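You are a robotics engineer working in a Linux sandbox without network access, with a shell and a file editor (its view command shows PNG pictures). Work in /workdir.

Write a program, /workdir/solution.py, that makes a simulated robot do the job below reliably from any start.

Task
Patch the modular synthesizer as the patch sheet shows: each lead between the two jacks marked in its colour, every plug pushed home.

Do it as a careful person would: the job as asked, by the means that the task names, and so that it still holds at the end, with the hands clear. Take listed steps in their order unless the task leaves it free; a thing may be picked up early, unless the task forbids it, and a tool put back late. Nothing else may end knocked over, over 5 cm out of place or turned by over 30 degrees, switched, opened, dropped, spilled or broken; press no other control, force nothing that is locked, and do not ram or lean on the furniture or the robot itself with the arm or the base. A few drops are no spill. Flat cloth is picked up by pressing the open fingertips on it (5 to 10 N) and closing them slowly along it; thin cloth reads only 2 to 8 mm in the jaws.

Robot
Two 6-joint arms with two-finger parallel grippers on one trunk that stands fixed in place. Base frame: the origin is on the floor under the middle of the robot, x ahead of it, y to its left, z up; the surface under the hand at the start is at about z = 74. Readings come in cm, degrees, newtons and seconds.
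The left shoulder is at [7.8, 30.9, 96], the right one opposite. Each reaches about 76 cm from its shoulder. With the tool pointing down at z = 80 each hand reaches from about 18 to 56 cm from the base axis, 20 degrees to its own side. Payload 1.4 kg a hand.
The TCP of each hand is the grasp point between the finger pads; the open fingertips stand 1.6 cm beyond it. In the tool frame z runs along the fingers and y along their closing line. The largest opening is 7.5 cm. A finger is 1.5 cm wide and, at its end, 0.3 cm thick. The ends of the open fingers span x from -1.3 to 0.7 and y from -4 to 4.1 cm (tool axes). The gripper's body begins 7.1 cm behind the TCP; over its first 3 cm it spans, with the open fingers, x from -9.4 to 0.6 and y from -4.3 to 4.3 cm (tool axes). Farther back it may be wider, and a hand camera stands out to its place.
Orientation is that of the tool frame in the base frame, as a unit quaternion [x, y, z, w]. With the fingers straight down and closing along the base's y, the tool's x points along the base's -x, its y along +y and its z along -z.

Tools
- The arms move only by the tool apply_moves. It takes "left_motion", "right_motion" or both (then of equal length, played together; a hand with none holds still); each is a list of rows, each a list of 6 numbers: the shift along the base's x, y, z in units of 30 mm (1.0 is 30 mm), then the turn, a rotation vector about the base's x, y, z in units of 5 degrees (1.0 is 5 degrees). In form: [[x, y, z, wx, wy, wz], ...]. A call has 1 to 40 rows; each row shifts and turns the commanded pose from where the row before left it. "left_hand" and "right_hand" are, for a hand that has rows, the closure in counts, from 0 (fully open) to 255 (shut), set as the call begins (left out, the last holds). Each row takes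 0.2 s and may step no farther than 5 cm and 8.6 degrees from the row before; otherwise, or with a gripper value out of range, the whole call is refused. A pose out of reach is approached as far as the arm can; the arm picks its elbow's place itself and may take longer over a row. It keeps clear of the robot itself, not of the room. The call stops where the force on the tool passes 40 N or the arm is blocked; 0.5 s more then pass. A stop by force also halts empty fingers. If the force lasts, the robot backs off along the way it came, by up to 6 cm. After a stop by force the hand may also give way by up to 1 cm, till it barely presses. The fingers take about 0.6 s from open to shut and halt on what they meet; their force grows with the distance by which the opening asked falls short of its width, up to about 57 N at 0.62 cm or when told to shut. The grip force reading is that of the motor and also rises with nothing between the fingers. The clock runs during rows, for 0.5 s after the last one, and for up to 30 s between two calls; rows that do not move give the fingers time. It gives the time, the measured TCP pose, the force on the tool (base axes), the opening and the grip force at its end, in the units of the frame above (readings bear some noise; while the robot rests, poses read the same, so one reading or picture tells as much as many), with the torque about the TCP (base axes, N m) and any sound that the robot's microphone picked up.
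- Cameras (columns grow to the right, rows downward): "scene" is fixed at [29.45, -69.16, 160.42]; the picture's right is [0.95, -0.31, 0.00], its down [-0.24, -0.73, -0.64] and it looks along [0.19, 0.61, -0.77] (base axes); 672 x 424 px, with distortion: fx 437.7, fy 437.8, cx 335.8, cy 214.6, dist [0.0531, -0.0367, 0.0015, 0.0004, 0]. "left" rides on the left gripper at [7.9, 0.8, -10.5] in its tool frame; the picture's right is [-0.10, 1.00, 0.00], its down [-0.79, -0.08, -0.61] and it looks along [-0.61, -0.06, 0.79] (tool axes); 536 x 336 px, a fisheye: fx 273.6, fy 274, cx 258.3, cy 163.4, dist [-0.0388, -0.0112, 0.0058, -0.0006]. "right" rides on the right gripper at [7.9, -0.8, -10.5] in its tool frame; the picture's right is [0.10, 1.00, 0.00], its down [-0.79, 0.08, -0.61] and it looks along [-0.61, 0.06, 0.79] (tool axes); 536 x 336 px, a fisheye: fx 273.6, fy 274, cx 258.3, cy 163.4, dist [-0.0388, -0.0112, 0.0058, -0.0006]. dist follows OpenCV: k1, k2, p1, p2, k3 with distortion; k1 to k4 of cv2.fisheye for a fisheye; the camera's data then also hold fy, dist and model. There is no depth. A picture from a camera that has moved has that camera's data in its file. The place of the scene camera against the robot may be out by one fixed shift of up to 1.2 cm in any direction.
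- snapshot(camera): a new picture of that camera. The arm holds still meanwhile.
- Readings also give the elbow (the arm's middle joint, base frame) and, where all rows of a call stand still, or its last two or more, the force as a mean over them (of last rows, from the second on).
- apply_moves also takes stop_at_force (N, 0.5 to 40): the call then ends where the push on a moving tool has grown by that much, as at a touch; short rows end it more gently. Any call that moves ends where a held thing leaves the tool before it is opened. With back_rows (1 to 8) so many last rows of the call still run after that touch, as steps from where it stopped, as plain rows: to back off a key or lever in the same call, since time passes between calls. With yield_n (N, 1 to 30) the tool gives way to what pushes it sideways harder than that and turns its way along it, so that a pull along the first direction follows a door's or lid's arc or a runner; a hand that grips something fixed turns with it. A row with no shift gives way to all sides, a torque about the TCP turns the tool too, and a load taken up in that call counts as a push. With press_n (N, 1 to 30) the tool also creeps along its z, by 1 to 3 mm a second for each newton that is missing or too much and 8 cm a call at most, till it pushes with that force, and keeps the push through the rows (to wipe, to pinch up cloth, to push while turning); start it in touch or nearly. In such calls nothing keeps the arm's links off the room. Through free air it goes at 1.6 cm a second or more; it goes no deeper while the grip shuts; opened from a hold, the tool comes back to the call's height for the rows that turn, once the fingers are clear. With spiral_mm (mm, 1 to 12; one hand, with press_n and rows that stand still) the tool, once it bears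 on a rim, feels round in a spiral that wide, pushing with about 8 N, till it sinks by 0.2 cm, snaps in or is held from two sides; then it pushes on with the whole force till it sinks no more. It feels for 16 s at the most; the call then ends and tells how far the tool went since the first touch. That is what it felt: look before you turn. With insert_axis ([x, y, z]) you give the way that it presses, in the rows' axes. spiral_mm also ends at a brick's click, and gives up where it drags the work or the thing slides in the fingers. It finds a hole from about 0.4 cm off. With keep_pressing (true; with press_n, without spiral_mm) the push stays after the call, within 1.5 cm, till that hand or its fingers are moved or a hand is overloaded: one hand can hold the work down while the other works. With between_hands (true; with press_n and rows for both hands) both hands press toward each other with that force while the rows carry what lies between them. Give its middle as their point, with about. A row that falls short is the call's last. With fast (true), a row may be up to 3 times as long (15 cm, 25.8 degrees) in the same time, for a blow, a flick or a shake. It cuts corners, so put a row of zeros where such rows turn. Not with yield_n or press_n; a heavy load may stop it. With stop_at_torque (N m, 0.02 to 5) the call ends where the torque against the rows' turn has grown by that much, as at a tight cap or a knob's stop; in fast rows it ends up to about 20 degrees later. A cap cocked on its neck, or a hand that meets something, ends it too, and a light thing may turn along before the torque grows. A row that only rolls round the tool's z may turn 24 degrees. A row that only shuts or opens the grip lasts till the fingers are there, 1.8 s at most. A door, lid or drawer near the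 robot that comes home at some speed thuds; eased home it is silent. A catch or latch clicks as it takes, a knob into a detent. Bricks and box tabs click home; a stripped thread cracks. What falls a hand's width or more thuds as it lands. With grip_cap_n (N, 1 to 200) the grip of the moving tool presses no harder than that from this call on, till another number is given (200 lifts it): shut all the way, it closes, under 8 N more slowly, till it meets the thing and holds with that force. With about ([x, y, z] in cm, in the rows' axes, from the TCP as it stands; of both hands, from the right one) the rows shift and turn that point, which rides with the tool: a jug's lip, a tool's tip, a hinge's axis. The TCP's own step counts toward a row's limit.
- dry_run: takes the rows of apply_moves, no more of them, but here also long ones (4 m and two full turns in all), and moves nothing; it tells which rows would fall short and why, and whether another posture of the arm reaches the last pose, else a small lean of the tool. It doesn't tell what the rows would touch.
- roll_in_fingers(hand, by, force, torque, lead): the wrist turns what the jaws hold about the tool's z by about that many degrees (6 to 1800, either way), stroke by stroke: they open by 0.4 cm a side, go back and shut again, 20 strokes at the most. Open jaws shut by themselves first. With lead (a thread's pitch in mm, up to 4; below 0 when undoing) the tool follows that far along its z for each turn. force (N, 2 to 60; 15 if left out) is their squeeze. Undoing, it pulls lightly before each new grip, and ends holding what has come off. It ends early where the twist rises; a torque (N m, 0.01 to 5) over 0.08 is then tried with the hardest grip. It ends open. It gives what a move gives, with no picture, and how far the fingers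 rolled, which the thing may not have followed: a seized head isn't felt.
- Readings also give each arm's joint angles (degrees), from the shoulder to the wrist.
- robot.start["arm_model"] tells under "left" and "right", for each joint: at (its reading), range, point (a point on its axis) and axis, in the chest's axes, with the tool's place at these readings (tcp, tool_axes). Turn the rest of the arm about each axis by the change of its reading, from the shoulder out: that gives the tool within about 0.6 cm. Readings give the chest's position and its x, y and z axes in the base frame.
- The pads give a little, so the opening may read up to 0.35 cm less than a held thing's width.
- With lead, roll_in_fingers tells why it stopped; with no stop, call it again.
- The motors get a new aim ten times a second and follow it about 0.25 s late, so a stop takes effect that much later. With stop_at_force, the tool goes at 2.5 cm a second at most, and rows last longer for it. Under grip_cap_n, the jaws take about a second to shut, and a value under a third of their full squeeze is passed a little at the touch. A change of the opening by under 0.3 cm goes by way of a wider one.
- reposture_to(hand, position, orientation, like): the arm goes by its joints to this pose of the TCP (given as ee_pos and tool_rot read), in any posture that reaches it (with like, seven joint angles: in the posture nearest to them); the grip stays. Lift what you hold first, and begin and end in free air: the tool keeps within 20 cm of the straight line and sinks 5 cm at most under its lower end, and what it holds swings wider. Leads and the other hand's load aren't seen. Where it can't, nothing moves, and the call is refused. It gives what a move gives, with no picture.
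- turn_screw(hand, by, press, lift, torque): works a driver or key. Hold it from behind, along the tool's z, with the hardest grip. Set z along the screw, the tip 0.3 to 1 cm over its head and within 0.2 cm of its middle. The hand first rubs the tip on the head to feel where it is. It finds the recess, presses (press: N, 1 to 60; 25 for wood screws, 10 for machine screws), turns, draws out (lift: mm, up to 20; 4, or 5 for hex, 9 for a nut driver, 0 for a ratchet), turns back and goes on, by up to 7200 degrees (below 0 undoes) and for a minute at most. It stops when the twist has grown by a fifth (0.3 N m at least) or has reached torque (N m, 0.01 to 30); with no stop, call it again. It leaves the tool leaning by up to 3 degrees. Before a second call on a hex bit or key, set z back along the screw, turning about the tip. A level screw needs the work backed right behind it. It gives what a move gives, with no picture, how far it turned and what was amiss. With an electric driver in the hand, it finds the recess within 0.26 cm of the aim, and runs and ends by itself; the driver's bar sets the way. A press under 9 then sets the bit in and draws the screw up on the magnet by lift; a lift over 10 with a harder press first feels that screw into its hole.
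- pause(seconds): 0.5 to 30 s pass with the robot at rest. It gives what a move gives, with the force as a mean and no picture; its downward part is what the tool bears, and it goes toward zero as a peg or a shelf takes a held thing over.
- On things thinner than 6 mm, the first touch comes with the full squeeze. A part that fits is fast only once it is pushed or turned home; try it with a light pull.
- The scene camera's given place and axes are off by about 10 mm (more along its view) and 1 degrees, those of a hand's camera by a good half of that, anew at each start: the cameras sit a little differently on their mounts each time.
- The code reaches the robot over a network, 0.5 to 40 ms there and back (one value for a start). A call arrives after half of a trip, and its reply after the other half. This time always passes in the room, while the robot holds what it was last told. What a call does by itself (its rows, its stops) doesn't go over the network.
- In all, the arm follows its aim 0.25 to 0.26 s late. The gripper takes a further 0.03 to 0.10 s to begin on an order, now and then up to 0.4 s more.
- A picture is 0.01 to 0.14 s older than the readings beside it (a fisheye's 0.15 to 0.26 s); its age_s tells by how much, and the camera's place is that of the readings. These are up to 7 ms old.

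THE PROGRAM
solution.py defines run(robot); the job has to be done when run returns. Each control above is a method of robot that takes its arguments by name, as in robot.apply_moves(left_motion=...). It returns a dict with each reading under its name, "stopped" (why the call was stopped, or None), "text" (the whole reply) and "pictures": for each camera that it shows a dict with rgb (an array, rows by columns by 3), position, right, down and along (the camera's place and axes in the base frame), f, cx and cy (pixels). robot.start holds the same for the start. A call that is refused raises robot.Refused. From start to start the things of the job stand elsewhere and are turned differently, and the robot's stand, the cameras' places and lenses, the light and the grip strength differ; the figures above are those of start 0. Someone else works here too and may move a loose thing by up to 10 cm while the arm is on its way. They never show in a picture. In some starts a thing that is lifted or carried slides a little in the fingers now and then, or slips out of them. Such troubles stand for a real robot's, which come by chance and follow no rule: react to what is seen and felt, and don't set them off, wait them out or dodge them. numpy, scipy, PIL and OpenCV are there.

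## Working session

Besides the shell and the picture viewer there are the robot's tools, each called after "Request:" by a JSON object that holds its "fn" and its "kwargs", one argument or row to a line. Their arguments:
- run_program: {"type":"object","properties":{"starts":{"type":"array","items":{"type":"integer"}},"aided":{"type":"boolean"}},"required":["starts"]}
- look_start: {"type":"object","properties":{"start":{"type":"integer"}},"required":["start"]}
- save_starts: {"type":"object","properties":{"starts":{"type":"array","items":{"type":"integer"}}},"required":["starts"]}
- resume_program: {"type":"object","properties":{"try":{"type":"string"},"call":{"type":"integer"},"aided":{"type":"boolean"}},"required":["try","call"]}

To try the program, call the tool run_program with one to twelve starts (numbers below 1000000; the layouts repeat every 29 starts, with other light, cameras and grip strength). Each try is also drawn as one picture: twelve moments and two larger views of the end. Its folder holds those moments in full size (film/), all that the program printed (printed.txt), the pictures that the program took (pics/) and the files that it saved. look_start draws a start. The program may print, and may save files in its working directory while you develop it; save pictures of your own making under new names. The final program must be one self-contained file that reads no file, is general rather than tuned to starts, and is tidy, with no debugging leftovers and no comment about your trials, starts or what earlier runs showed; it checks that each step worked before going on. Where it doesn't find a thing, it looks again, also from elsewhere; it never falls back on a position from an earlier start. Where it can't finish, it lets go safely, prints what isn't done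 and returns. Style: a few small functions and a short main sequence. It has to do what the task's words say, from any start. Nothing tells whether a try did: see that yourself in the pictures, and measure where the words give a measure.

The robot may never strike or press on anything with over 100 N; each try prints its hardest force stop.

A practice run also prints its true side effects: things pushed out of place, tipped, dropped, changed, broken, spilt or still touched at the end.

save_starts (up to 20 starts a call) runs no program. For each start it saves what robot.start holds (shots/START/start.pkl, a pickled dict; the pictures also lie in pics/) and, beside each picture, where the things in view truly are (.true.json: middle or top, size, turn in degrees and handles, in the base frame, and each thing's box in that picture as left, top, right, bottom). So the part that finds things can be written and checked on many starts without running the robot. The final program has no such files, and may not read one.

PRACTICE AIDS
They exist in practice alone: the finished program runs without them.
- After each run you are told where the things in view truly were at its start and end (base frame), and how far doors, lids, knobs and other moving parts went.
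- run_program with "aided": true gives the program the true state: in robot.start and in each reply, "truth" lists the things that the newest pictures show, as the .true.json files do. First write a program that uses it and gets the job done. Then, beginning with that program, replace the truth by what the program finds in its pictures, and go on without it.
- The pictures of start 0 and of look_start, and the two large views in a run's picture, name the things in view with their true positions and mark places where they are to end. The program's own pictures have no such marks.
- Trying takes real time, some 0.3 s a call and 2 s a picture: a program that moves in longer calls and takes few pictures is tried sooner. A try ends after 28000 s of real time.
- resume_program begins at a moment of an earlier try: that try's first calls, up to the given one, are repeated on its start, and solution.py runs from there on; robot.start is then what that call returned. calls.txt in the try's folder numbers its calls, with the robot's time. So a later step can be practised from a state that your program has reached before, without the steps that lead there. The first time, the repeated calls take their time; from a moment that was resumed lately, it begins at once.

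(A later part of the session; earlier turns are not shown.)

```bash
cd /workdir && ls && wc -l solution.py src/*.py
```

```text
__pycache__
a1.py
a10.py
a11.py
a2.py
a3.py
a4.py
a5.py
a6.py
a7.py
a8.py
a9.py
build.py
core.py
core016.py
core029.py
core030.py
dev.py
ed.py
ev.py
final_033.py
lib.py
pics
rod.py
rod2.py
rp.sh
runs
shots
show.py
solution.py
src
src_016
src_017
src_021
src_023
src_024
src_026
src_029
src_030
src_032
src_033
start0
summ.py
t1.py
t10.py
t11.py
t12.py
t13.py
t14.py
t15.py
t16.py
t17.py
t18.py
t19.py
t2.py
t20.py
t21.py
t22.py
t23.py
t24.py
t25.py
t26.py
t27.py
t28.py
t29.py
t3.py
t30.py
t31.py
t32.py
t33.py
t34.py
t35.py
t36.py
t37.py
t38.py
t39.py
t4.py
t40.py
t41.py
t42.py
t43.py
t44.py
t44b.py
t45.py
t46.py
t47.py
t48.py
t49.py
t5.py
t50.py
t51.py
t52.py
t53.py
t54.py
t55.py
t56.py
t57.py
t58.py
t59.py
t6.py
t60.py
t61.py
t62.py
t63.py
t64.py
t65.py
t66.py
t67.py
t68.py
t69.py
t7.py
t70.py
t71.py
t72.py
t73.py
t74.py
t75.py
t76.py
t77.py
t78.py
t79.py
t8.py
t9.py
tmp
tools.py
x1.py
x10.py
x11.py
x2.py
x3.py
x4.py
x5.py
x6.py
x7.py
x8.py
x9.py
  1272 solution.py
   147 src/1_geometry.py
   211 src/2_vision.py
   131 src/3_plugs.py
   165 src/4_arm.py
   147 src/5_bench.py
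   204 src/6_fetch.py
   301 src/7_job.py
    54 src/dbg.py
  2632 total
```

```bash
cd /workdir && sed -n 1,480p solution.py
```

```text
"""Patch a modular synthesizer as its patch sheet shows. Lengths are in cm, angles in degrees.

Poses are 4 x 4 frames. A board (the panel or the sheet) has x along its rows of jacks, y up its
slope and z out of its face. A plug has its origin in the middle of the barrel's rear face, x toward
the tip and z toward the hand.
"""
from collections import namedtuple
from contextlib import suppress
from itertools import product

import cv2
import numpy as np
from numpy.linalg import inv, norm
from scipy.ndimage import map_coordinates
from scipy.spatial.transform import Rotation

# The instrument
MODULE = 5.8
JACKS = np.array([((column - 5.5) * MODULE / 2, y, 0) for y, columns in
                  ((0, (0, 2, 3, 4, 6, 7, 10, 11)), (4.6, (0, 1, 2, 5, 6, 8, 9, 11))) for column in columns])
KNOBS = np.array([((module - 2.5) * MODULE, 11.9, 0) for module in range(6)])
SCREWS = np.array([(x + side, y, 0) for x in KNOBS[:, 0] for side in (-2, 2) for y in (-2, 16.8)])
PANEL_SLOPE, PANEL_HEIGHT, CASE_HALF_WIDTH = 35, 80.0, 18.8
SHEET_SLOPE, SHEET_HEIGHT, SHEET_SCALE = 60, 83.5, np.array([1.12, 0.97, 1])
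TABLE, MAT, MAT_EDGE = 74.0, 74.9, 21

# The leads: a plug's radius, how far its boot, coloured barrel and tip reach along it, how deep the tip goes in,
# and how far a loop stands out from its jacks
RADIUS, BOOT, BARREL, TIP, HOME, LOOP = 0.7, -1.2, 3.05, 6.6, 3.1, 24
HUES = {"red": (3, 11), "orange": (24, 10), "yellow": (52, 15),
        "green": (122, 32), "blue": (221, 22), "purple": (288, 28)}

# The arms: which readings are real joints, by how much friction makes each trail its aim, and N m per radian
JOINTS = [0, 1, 3, 4, 5, 6]
DRAG = np.array([0.3, 1.15, 0.85, 0.65, 0.55, 0.6])
STIFFNESS = np.array([80, 80, 80, 15, 12, 10])
STRAIGHTEST_ELBOW = 24  # an arm stretched further follows its rows badly

# The plate that the arms stand on
PLATE_EDGE, PLATE_TOP = 16, 86


class Trouble(Exception):
    """A step did not work."""


class Stopped(Trouble):
    """An arm did not get to the end of its move."""


class Lost(Trouble):
    """A plug is nowhere to be seen."""


class Hopeless(Exception):
    """The job cannot go on."""


# ---------------------------------------------------------------- frames

def frame(rotation, origin=(0, 0, 0)):
    pose = np.eye(4)
    pose[:3, :3], pose[:3, 3] = rotation, origin
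    return pose


def shift(x, y, z):
    return frame(np.eye(3), (x, y, z))


def turn(x, y, z):
    """The frame turned by a rotation vector."""
    return frame(cv2.Rodrigues(np.radians([x, y, z]))[0])


def rotation_vector(pose):
    return Rotation.from_matrix(pose[:3, :3]).as_rotvec(degrees=True)


def apply(pose, points):
    return np.asarray(points, float) @ pose[:3, :3].T + pose[:3, 3]


def tool_at(point, pitch, yaw=0):
    """The tool at a point, its fingers leaning forward from straight down by the pitch."""
    return shift(*point) @ turn(0, 0, yaw) @ turn(0, 180 - pitch, 0)


def board_at(point, slope, yaw):
    return shift(*point) @ turn(0, 0, yaw - 90) @ turn(slope, 0, 0)


def at_height(pose, z):
    return shift(0, 0, z - pose[2, 3]) @ pose


def distance(pose, other):
    return norm((pose - other)[:3, 3])


def heading(direction):
    return np.degrees(np.arctan2(direction[1], direction[0]))


def ramp(value, start, end):
    return np.clip((value - start) / (end - start), 0, 1)


def nudge(change):
    """The frame for three shifts and three turns."""
    return shift(*change[:3]) @ turn(*change[3:])


def difference(pose, expected):
    """The three shifts and three turns that lead from an expected pose to a pose."""
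    between = inv(expected) @ pose
    return np.r_[between[:3, 3], rotation_vector(between)]


def straight(start, end, count):
    """Poses in even steps from one pose to another."""
    return [start @ nudge(step / count * difference(end, start)) for step in range(1, count + 1)]


def spread(*deviations):
    """The covariance of quantities with these standard deviations."""
    return np.diag(np.square(deviations))


def linearise(function, at):
    value = function(at)
    return value, np.transpose([(function(at + step) - value) * 1000 for step in np.eye(len(at)) / 1000])


def adjust(pose, misfit, expected, doubt):
    """Make a pose's misfit least, heedless of outliers, given where it is expected and with what covariance.

    Gives the pose and its covariance.
    """
    for _ in range(5):
        miss, slope = linearise(lambda change: misfit(pose @ nudge(change)), np.zeros(6))
        weighted = slope.T / (1 + miss ** 2)
        covariance = inv(weighted @ slope + inv(doubt))
        pose = pose @ nudge(-covariance @ (weighted @ miss + inv(doubt) @ difference(pose, expected)))
    return pose, covariance


# ---------------------------------------------------------------- pictures

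class View:
    """A picture from a hand's fisheye camera, with the camera's pose."""

    def __init__(self, picture, pose):
        self.rgb = np.asarray(picture["rgb"], np.float32)
        self.pose = pose
        self.focal = np.array([picture["f"], picture["fy"]])
        self.centre = np.array([picture["cx"], picture["cy"]])
        self.lens = np.r_[np.asarray(picture["dist"])[::-1], 1]

    @property
    def eye(self):
        return self.pose[:3, 3]

    def project(self, points):
        local = (points - self.eye) @ self.pose[:3, :3]
        off = np.hypot(local[..., 0], local[..., 1]) + 1e-9
        angle = np.arctan2(off, local[..., 2])
        scale = angle * np.polyval(self.lens, angle ** 2) / off
        return local[..., :2] * scale[..., None] * self.focal + self.centre

    def rays(self, pixels):
        flat = (np.asarray(pixels, float) - self.centre) / self.focal
        angle = off = norm(flat, axis=-1, keepdims=True) + 1e-9
        for _ in range(8):
            angle = off / np.polyval(self.lens, angle ** 2)
        return np.concatenate([flat / off * np.sin(angle), np.cos(angle)], -1) @ self.pose[:3, :3].T

    def gaps(self, points, edges, normals):
        """By how many pixels points lie outside their edges."""
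        return ((self.project(points) - edges) * normals).sum(1)

    def rectify(self, board, step, margin=0):
        """The picture redrawn on the plane of a board."""
        pixels = self.project(apply(board, board_grid(step, margin))).astype(np.float32)
        return cv2.remap(self.rgb, pixels, None, cv2.INTER_CUBIC)

    def tint(self, colour, slack=0, pale=False):
        """How surely (0 to 1) each pixel has a lead's hue, give or take the slack.

        Wood is as warm as some leads, so pale pixels such as highlights count only if asked.
        """
        hue, saturation, value = cv2.split(cv2.cvtColor(self.rgb, cv2.COLOR_RGB2HSV))
        middle, width = HUES[colour]
        off = np.abs((hue - middle + 180) % 360 - 180) - slack
        least = np.interp(hue, [0, 12, 27, 60, 80, 330, 360], [0.5, 0.55, 0.68, 0.4, 0.27, 0.27, 0.5]) * (0.6 if pale else 1)
        return (ramp(off, width + 2, width - 2) * ramp(saturation, least - 0.04, least + 0.04)
                * ramp(saturation * value, 12, 24)).astype(np.float32)


def sample(image, pixels):
    if image.ndim == 3:
        return np.stack([sample(channel, pixels) for channel in cv2.split(image)], -1)
    return map_coordinates(image, [pixels[..., 1], pixels[..., 0]], order=1)


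def peak_offset(before, at, after):
    return np.clip(0.5 * (before - after) / np.minimum(before - 2 * at + after, -1e-9), -1, 1)


def find_edges(image, pixels, normals, reach, tint=None):
    """The steepest fall (in a colour picture: change) along each normal, and its size.

    With a tint, an edge counts for more where the tint ends at it.
    """
    steps = np.arange(-reach - 0.75, reach + 0.8, 0.25)
    profile = sample(image, pixels[:, None] + steps[:, None] * normals[:, None])
    fall = profile[:, :-6] - profile[:, 6:]
    fall = cv2.GaussianBlur(norm(fall, axis=-1) if image.ndim == 3 else fall, (0, 1), 2)
    favour = 1
    if tint is not None:
        inner, outer = (sample(tint, pixels[:, None] + (steps[3:-3, None] + side) * normals[:, None]) for side in (-2, 2.5))
        favour = (0.3 + inner) * (1.25 - outer)
    peaks = fall >= cv2.dilate(fall, np.ones((1, 3)))
    best = np.clip((fall * favour * peaks).argmax(1), 1, fall.shape[1] - 2)
    before, at, after = (fall[np.arange(len(best)), best + k] for k in (-1, 0, 1))
    found = steps[best + 3] + 0.25 * peak_offset(before, at, after)
    return pixels + found[:, None] * normals, np.where((at >= before) & (at >= after), at, 0)


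def normals_of(tangents):
    return np.c_[tangents[:, 1], -tangents[:, 0]] / (norm(tangents, axis=1, keepdims=True) + 1e-12)


# ---------------------------------------------------------------- the camera on the hand

def finger_outline():
    """Points on the outline of the open fingers, and the outline's direction at them (tool axes)."""
    z = np.linspace(-3.5, 1.3, 16)
    back = np.c_[np.full(16, 0.7), 3.75 + np.interp(z, [-4, -2, 0, 1.6], [1.97, 1.09, 0.52, 0.29]), z]
    end = np.linspace((0.7, 3.97, 1.6), (0.7, 3.82, 1.6), 5)
    sole = np.linspace((0.45, 3.75, 1.6), (0, 3.75, 1.6), 4)
    z = np.linspace(1.3, -2, 14)
    front = np.c_[np.interp(z, [-2, 0, 1.6], [-3, -1.8, -0.41]), np.full(14, 3.75), z]
    parts = [(part * (1, side, 1), side) for side in (-1, 1) for part in (back, end, sole, front)]
    return (np.vstack([part for part, _ in parts]),
            np.vstack([-side * np.gradient(part, axis=0) for part, side in parts]))


def fit_mount(pictures, nominal):
    """The camera's true pose on the hand, from the open fingers in its pictures; None if unclear."""
    view = View(pictures[0], nominal)
    darkness = 255 - np.max([np.mean(picture["rgb"], axis=2) for picture in pictures], axis=0).astype(np.float32)
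    points, along = finger_outline()
    normals = normals_of(view.project(points + 0.01 * along) - view.project(points))
    shifts = np.mgrid[-1.5:1.6:0.15, -1.5:1.6:0.15, -1.5:1.6:0.15].reshape(3, -1).T
    pixels, soft = view.project(points + shifts[:, None]), cv2.GaussianBlur(darkness, (0, 0), 1)
    contrast = sample(soft, pixels - 1.5 * normals) - sample(soft, pixels + 1.5 * normals)
    hand = shift(*shifts[np.sqrt(np.maximum(contrast, 0)).sum(1).argmax()])
    for reach in (4, 2.5, 2):
        edges, contrast = find_edges(darkness, view.project(apply(hand, points)), normals, reach)
        hand, _ = adjust(hand, lambda pose: 2 * ramp(contrast, 2, 10) * view.gaps(apply(pose, points), edges, normals),
                         np.eye(4), spread(2, 2, 2, 0.3, 0.3, 0.3))
    good = (contrast > 9) & (np.abs(view.gaps(apply(hand, points), edges, normals)) < 0.8)
    return inv(hand) @ nominal if good.reshape(2, -1).mean(1).min() > 0.7 else None


# ---------------------------------------------------------------- the panel and the sheet

def board_grid(step, margin=0):
    x, y = np.meshgrid(np.arange(-21 - margin, 21.001 + margin, step), np.arange(-4 - margin, 19.001 + margin, step))
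    return np.stack([x, y, 0 * x], -1)


class Board:
    """A flat face known by its marks: groups of (places, half the size of a mark, its discs' radius and brightness)."""

    def __init__(self, slope, height, *groups):
        self.slope, self.height = slope, height
        image = np.zeros(board_grid(0.05).shape[:2], np.float32)
        for places, _, discs in groups:
            for (x, y, _), (radius, brightness) in product(places, discs):
                cv2.circle(image, (round((x + 21) * 320), round((y + 4) * 320)), round(radius * 320), brightness, -1, shift=4)
        self.looks = {step: cv2.GaussianBlur(image, (0, 0), np.hypot(1.8, 6 * step))[::round(step * 20), ::round(step * 20)]
                      for step in (0.05, 0.1)}
        self.marks = np.vstack([np.c_[places[:, :2].round(1), np.full(len(places), half)] for places, half, _ in groups])

    @staticmethod
    def patch(image, mark, step, margin=0):
        x, y, half = mark
        left, top, size = round((x + 21 - half) / step), round((y + 4 - half) / step), round(2 * (half + margin) / step) + 1
        return image[top:top + size, left:left + size]

    def match(self, view, pose, step, reach):
        """For each mark, how well its look matches at each shift within the reach."""
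        image = view.rectify(pose, step, reach).min(2)
        return [cv2.matchTemplate(self.patch(image, mark, step, reach), self.patch(self.looks[step], mark, step),
                                  cv2.TM_CCOEFF_NORMED) for mark in self.marks]

    def fit(self, view, expected, reach):
        """Refine a pose that is off by up to the reach. Gives how many marks fit, the pose and its covariance."""
        votes = sum(cv2.dilate(np.maximum(score - 0.5, 0), np.ones((7, 7))) for score in self.match(view, expected, 0.1, reach))
        y, x = np.unravel_index(cv2.GaussianBlur(votes, (0, 0), 2).argmax(), votes.shape)
        board = expected @ shift(x * 0.1 - reach, y * 0.1 - reach, 0)
        for step, reach, scale in ((0.1, 0.8, 3), (0.1, 0.5, 1), (0.05, 0.25, 0.3)):
            points, seen = [], []
            for (u, v, _), score in zip(self.marks, self.match(view, board, step, reach)):
                y, x = np.unravel_index(score.argmax(), score.shape)
                if score[y, x] > 0.7 and 0 < min(x, y) and max(x, y) < len(score) - 1:
                    points.append((u, v, 0))
                    seen.append((u + (x + peak_offset(*score[y, x - 1:x + 2])) * step - reach,
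                                 v + (y + peak_offset(*score[y - 1:y + 2, x])) * step - reach, 0))
            if len(points) < 8:
                return 0, board, None
            pixels = view.project(apply(board, seen))
            board, doubt = adjust(board, lambda pose: (view.project(apply(pose, points)) - pixels).ravel() / scale,
                                  expected, spread(5, 5, 5, 6, 6, 6))
        return int((norm(view.project(apply(board, points)) - pixels, axis=1) < 0.7).sum()), board, doubt

    def best_fit(self, view, guesses, reach):
        return max((self.fit(view, guess, reach) for guess in guesses), key=lambda fit: fit[0])

    def search(self, view):
        """Find the board anywhere on the table by its jacks, and fit it."""
        spots = np.zeros(view.rgb.shape[:2], np.float32)
        for size in (9, 11, 13, 17, 21, 27):
            padded = np.pad(view.rgb.min(2), size // 2, mode="edge")
            pattern = cv2.resize(self.patch(self.looks[0.05], self.marks[0], 0.05), (size, size), interpolation=cv2.INTER_AREA)
            spots = np.maximum(spots, cv2.matchTemplate(padded, pattern, cv2.TM_CCOEFF_NORMED))
        spots = cv2.GaussianBlur(cv2.dilate(ramp(spots, 0.55, 0.8), np.ones((5, 5))), (0, 0), 2)
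        places = np.mgrid[20:95:0.8, -50:60:0.8, self.height:self.height + 1].reshape(3, -1).T
        guesses = []
        for yaw in range(-32, 33, 4):
            offsets = apply(board_at((0, 0, 0), self.slope, yaw), self.marks[:len(JACKS)] * (1, 1, 0))
            score = sample(spots, view.project(places[:, None] + offsets)).sum(1)
            guesses.append((score.max(), board_at(places[score.argmax()], self.slope, yaw)))
        guesses.sort(key=lambda guess: -guess[0])
        return self.best_fit(view, [pose for _, pose in guesses[:4]], 3)


PANEL = Board(PANEL_SLOPE, PANEL_HEIGHT, (JACKS, 1.1, [(0.85, 1), (0.4, -0.2)]), (SCREWS, 0.5, [(0.22, 1)]))
SHEET = Board(SHEET_SLOPE, SHEET_HEIGHT, (JACKS * SHEET_SCALE, 1.2, [(0.7, -1)]), (KNOBS * SHEET_SCALE, 1.9, [(1.3, -1)]))


def read_sheet(view):
    """The two jacks that the sheet marks in each colour; None unless every jack on it is plain to see."""
    count, sheet, _ = SHEET.search(view)
    ring = np.array([(np.cos(angle), np.sin(angle), 0) for angle in np.arange(0, 6.2, np.pi / 6)])
    around, inside = (sample(view.rgb, view.project(apply(sheet, (JACKS * SHEET_SCALE)[:, None] + radius * ring))) for radius in (1.4, 0.35))
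    paper = np.percentile(around, 75, axis=(0, 1)) + 1
    hue, saturation, value = cv2.cvtColor(np.float32([inside.mean(1) / paper]), cv2.COLOR_RGB2HSV)[0].T
    if count < 12 or np.median(around / paper, axis=(1, 2)).min() < 0.6:
        return None
    marked = {}
    for jack in np.flatnonzero(saturation * value > 0.2):
        marked.setdefault(min(HUES, key=lambda colour: abs((hue[jack] - HUES[colour][0] + 180) % 360 - 180)), []).append(jack)
    return marked if marked and all(len(jacks) == 2 for jacks in marked.values()) else None

# ---------------------------------------------------------------- the plugs

SURE, LIKELY = 0.87, 0.66  # scores of a spotted plug
Fit = namedtuple("Fit", "pose doubt share closeness")


def tilt_of(plug):
    """By how much a plug points downward."""
    return -np.degrees(np.arcsin(plug[2, 0]))


def lying(plug):
    """A plug's frame without roll. It is level unless the plug's lead clearly holds its rear up."""
    return shift(*plug[:3, 3]) @ turn(0, 0, heading(plug[:, 0])) @ turn(0, max(tilt_of(plug) - 4, 0), 0)


def plug_pattern(angle, step):
    """Weights that add up to 1 on a barrel lying at this heading, and to less on any other shape."""
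    x, y = np.meshgrid(*[np.arange(-3, 3.001, step)] * 2)
    along, across = apply(turn(0, 0, -angle), np.stack([x, y, 0 * x], -1)).transpose(2, 0, 1)[:2]
    across = np.abs(across)
    parts = ((1.0, (np.abs(along) < 1.4) & (across < 0.55)), (0.3, (np.abs(along + 2.3) < 0.5) & (across < 0.2)),
             (-1.0, (np.abs(along) < 2.4) & (np.abs(across - 1.3) < 0.3)), (-0.6, (np.abs(along - 2.5) < 0.5) & (across < 0.8)))
    return sum(weight * part / part.sum() for weight, part in parts).astype(np.float32) / 1.3


def spot_plugs(view, colour, panel, step=0.15):
    """The score and pose of the plugs of a colour that lie flat in a view, off the synthesizer."""
    x, y = np.meshgrid(np.arange(-30, 22, step) + panel[0, 3], np.arange(-32, 32, step) + view.eye[1])
    places = np.stack([x, y, 0 * x + MAT + RADIUS], -1)
    flat = cv2.remap(view.tint(colour), view.project(places).astype(np.float32), None, cv2.INTER_LINEAR)
    eye, ends = apply(inv(panel), view.eye), apply(inv(panel), places)
    crossing = eye + (ends - eye) * (eye[2] / (eye[2] - ends[..., 2:]))
    hidden = (np.abs(crossing[..., 0]) < CASE_HALF_WIDTH + 0.5) & (np.maximum(crossing[..., 1], ends[..., 1] + 3) > -3)
    angles = np.arange(-180, 180, 10)
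    scores = np.array([cv2.filter2D(flat, -1, plug_pattern(angle, step)) for angle in angles])
    best, plugs = scores.max(0) * ~hidden * (np.abs(ends[..., 0]) < 56), []
    while best.max() > 0.5 and len(plugs) < 6:
        row, column = np.unravel_index(best.argmax(), best.shape)
        middle = places[row, column]
        plug = shift(*middle) @ turn(0, 0, angles[scores[:, row, column].argmax()]) @ shift(-BARREL / 2, 0, 0)
        drop = (MAT - TABLE) * ramp(abs(ends[row, column, 0]), MAT_EDGE + 0.8, MAT_EDGE - 0.4)
        grounded = shift(*drop * (middle - view.eye) / (view.eye - middle)[2]) @ plug
        fit = fit_plug(view, colour, grounded, spread(0.7, 0.7, 0.05, 0.5, 0.5, 8), 0.5)
        plugs.append((0.3 * best.max() + 0.7 * fit.share, lying(fit.pose) if fit.share > 0.6 else grounded))
        cv2.line(best, *(np.int32((apply(plug, (x, 0, 0)) - places[0, 0])[:2] / step).tolist() for x in (-1.5, 4.5)), 0, round(2.4 / step))
    return plugs


def barrel_outline(view, plug):
    """Points of the barrel (plug axes) that make its outline in a view, and the outline's direction."""
    eye = apply(inv(plug), view.eye)
    facing, limb = np.arctan2(eye[2], eye[1]), np.arccos(min(RADIUS / norm(eye[1:]), 1))
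    rear = 2 * np.pi - limb if eye[0] < 0 else -limb
    parts = [np.linspace(start, end, count + 2)[1:-1] for start, end, count in (
        ((0, -limb), (BARREL, -limb), 9), ((BARREL, -limb), (BARREL, limb), 13),
        ((BARREL, limb), (0, limb), 9), ((0, limb), (0, rear), 15))]
    parts = [np.c_[x, RADIUS * np.cos(facing + angle), RADIUS * np.sin(facing + angle)] for x, angle in map(np.transpose, parts)]
    return np.vstack(parts), np.vstack([np.gradient(part, axis=0) for part in parts])


def centre_plug(view, tint, plug, reach):
    """Shift a plug across the line of sight, by up to the reach, onto the best patch of its colour."""
    outline = view.project(apply(plug, barrel_outline(view, plug)[0]))
    middle = apply(plug, (BARREL / 2, 0, 0))
    pixel, size = view.project(middle), view.focal[0] / norm(middle - view.eye)
    half, reach = int(np.abs(outline - pixel).max() + 0.6 * size), int(reach * size) + 1
    inside = cv2.fillConvexPoly(np.zeros((2 * half + 1,) * 2, np.uint8), cv2.convexHull(np.int32(outline - pixel + half + 0.5)), 1)
    gap = cv2.distanceTransform(1 - inside, cv2.DIST_L2, 3)
    around = (gap > 1) & (gap < 0.4 * size)
    patch = cv2.getRectSubPix(tint, (2 * (half + reach) + 1,) * 2, pixel.tolist())
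    score = cv2.matchTemplate(patch, np.float32(inside / inside.sum() - around / around.sum()), cv2.TM_CCORR)
    score -= 0.1 * ((np.indices(score.shape) - reach) ** 2).sum(0) / reach ** 2
    found = pixel + np.array(np.unravel_index(score.argmax(), score.shape))[::-1] - reach
    return shift(*view.eye + view.rays(found) * norm(middle - view.eye) - middle) @ plug, score.max()


def behind_fingers(view, points, tool, opening):
    """Which points the fingers hide in a view."""
    rays = points[:, None] + np.linspace(0, 0.5, 40)[:, None] * (view.eye - points[:, None])
    x, y, z = np.moveaxis(apply(inv(tool), rays), -1, 0)
    within = np.abs(np.abs(y) - opening / 2 - 0.3) < 0.3 + 0.15 * ramp(norm(rays - points[:, None], axis=2), 0, 1)
    return (within & (x < 0.85) & (z < 1.75) & (z < x + 2.2)).any(1)


def fit_plug(view, colour, expected, doubt, reach, arm=None, pale=False):
    """Fit a plug's pose to its outline. The share is the part of the visible outline that fits; the closeness ranks rival fits.

    Blur changes the outline's size, so that counts fully only close by, in an arm's fingers.
    """
    image, tint = view.rgb - 0.7 * view.rgb.mean(2, keepdims=True), view.tint(colour, 4, pale)
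    plug, score = centre_plug(view, tint, expected, reach)

    def gaps(pose):
        """How far the outline lies outside the edges, apart from its excess all round, and that excess."""
        pixels = view.gaps(apply(pose, points), edges, normals)
        excess = 0 if arm else 0.9 * np.average(pixels, weights=weight ** 2 + 1e-6)
        return pixels - excess, np.clip(excess, -1.5, 1.5)

    excess = 0
    for reach in (4, 3, 2, 1.5):
        points, along = barrel_outline(view, plug)
        pixels = view.project(apply(plug, points))
        normals = normals_of(view.project(apply(plug, points + 0.01 * along)) - pixels)
        normals *= np.sign(((pixels - pixels.mean(0)) * normals).sum())
        edges, contrast = find_edges(image, pixels - excess * normals, normals, reach, tint)
        boot = view.project(apply(plug, np.linspace((-0.3, 0, 0), (BOOT - 0.5, 0, 0), 12)))
        size = view.focal[0] / norm(plug[:3, 3] - view.eye)
        free = (points[:, 0] > 0) | (norm(pixels[:, None] - boot, axis=2).min(1) > 0.45 * size)
        if arm:
            free &= ~behind_fingers(view, apply(plug, points), arm.pose, arm.width)
        length = norm(view.project(apply(plug, points + along)) - pixels, axis=1)
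        visible = ramp(length, 0, 2) * free
        weight = ramp(contrast, 2, 8) * np.sqrt(visible) * 4 / reach
        plug, covariance = adjust(plug, lambda pose: weight * gaps(pose)[0], expected, doubt)
        miss, excess = gaps(plug)
    found = (contrast > 5) & (score > 0.2)
    return Fit(plug, covariance, visible[found & (np.abs(miss) < 1.2)].sum() / (visible.sum() + 1),
               np.average(found * np.exp(-np.square(miss / 0.6)), weights=length * (1 + free)))


def fit_lying(view, colour, plug, doubt, reach):
    """Fit a loose plug, whose lead may hold its rear up."""
```

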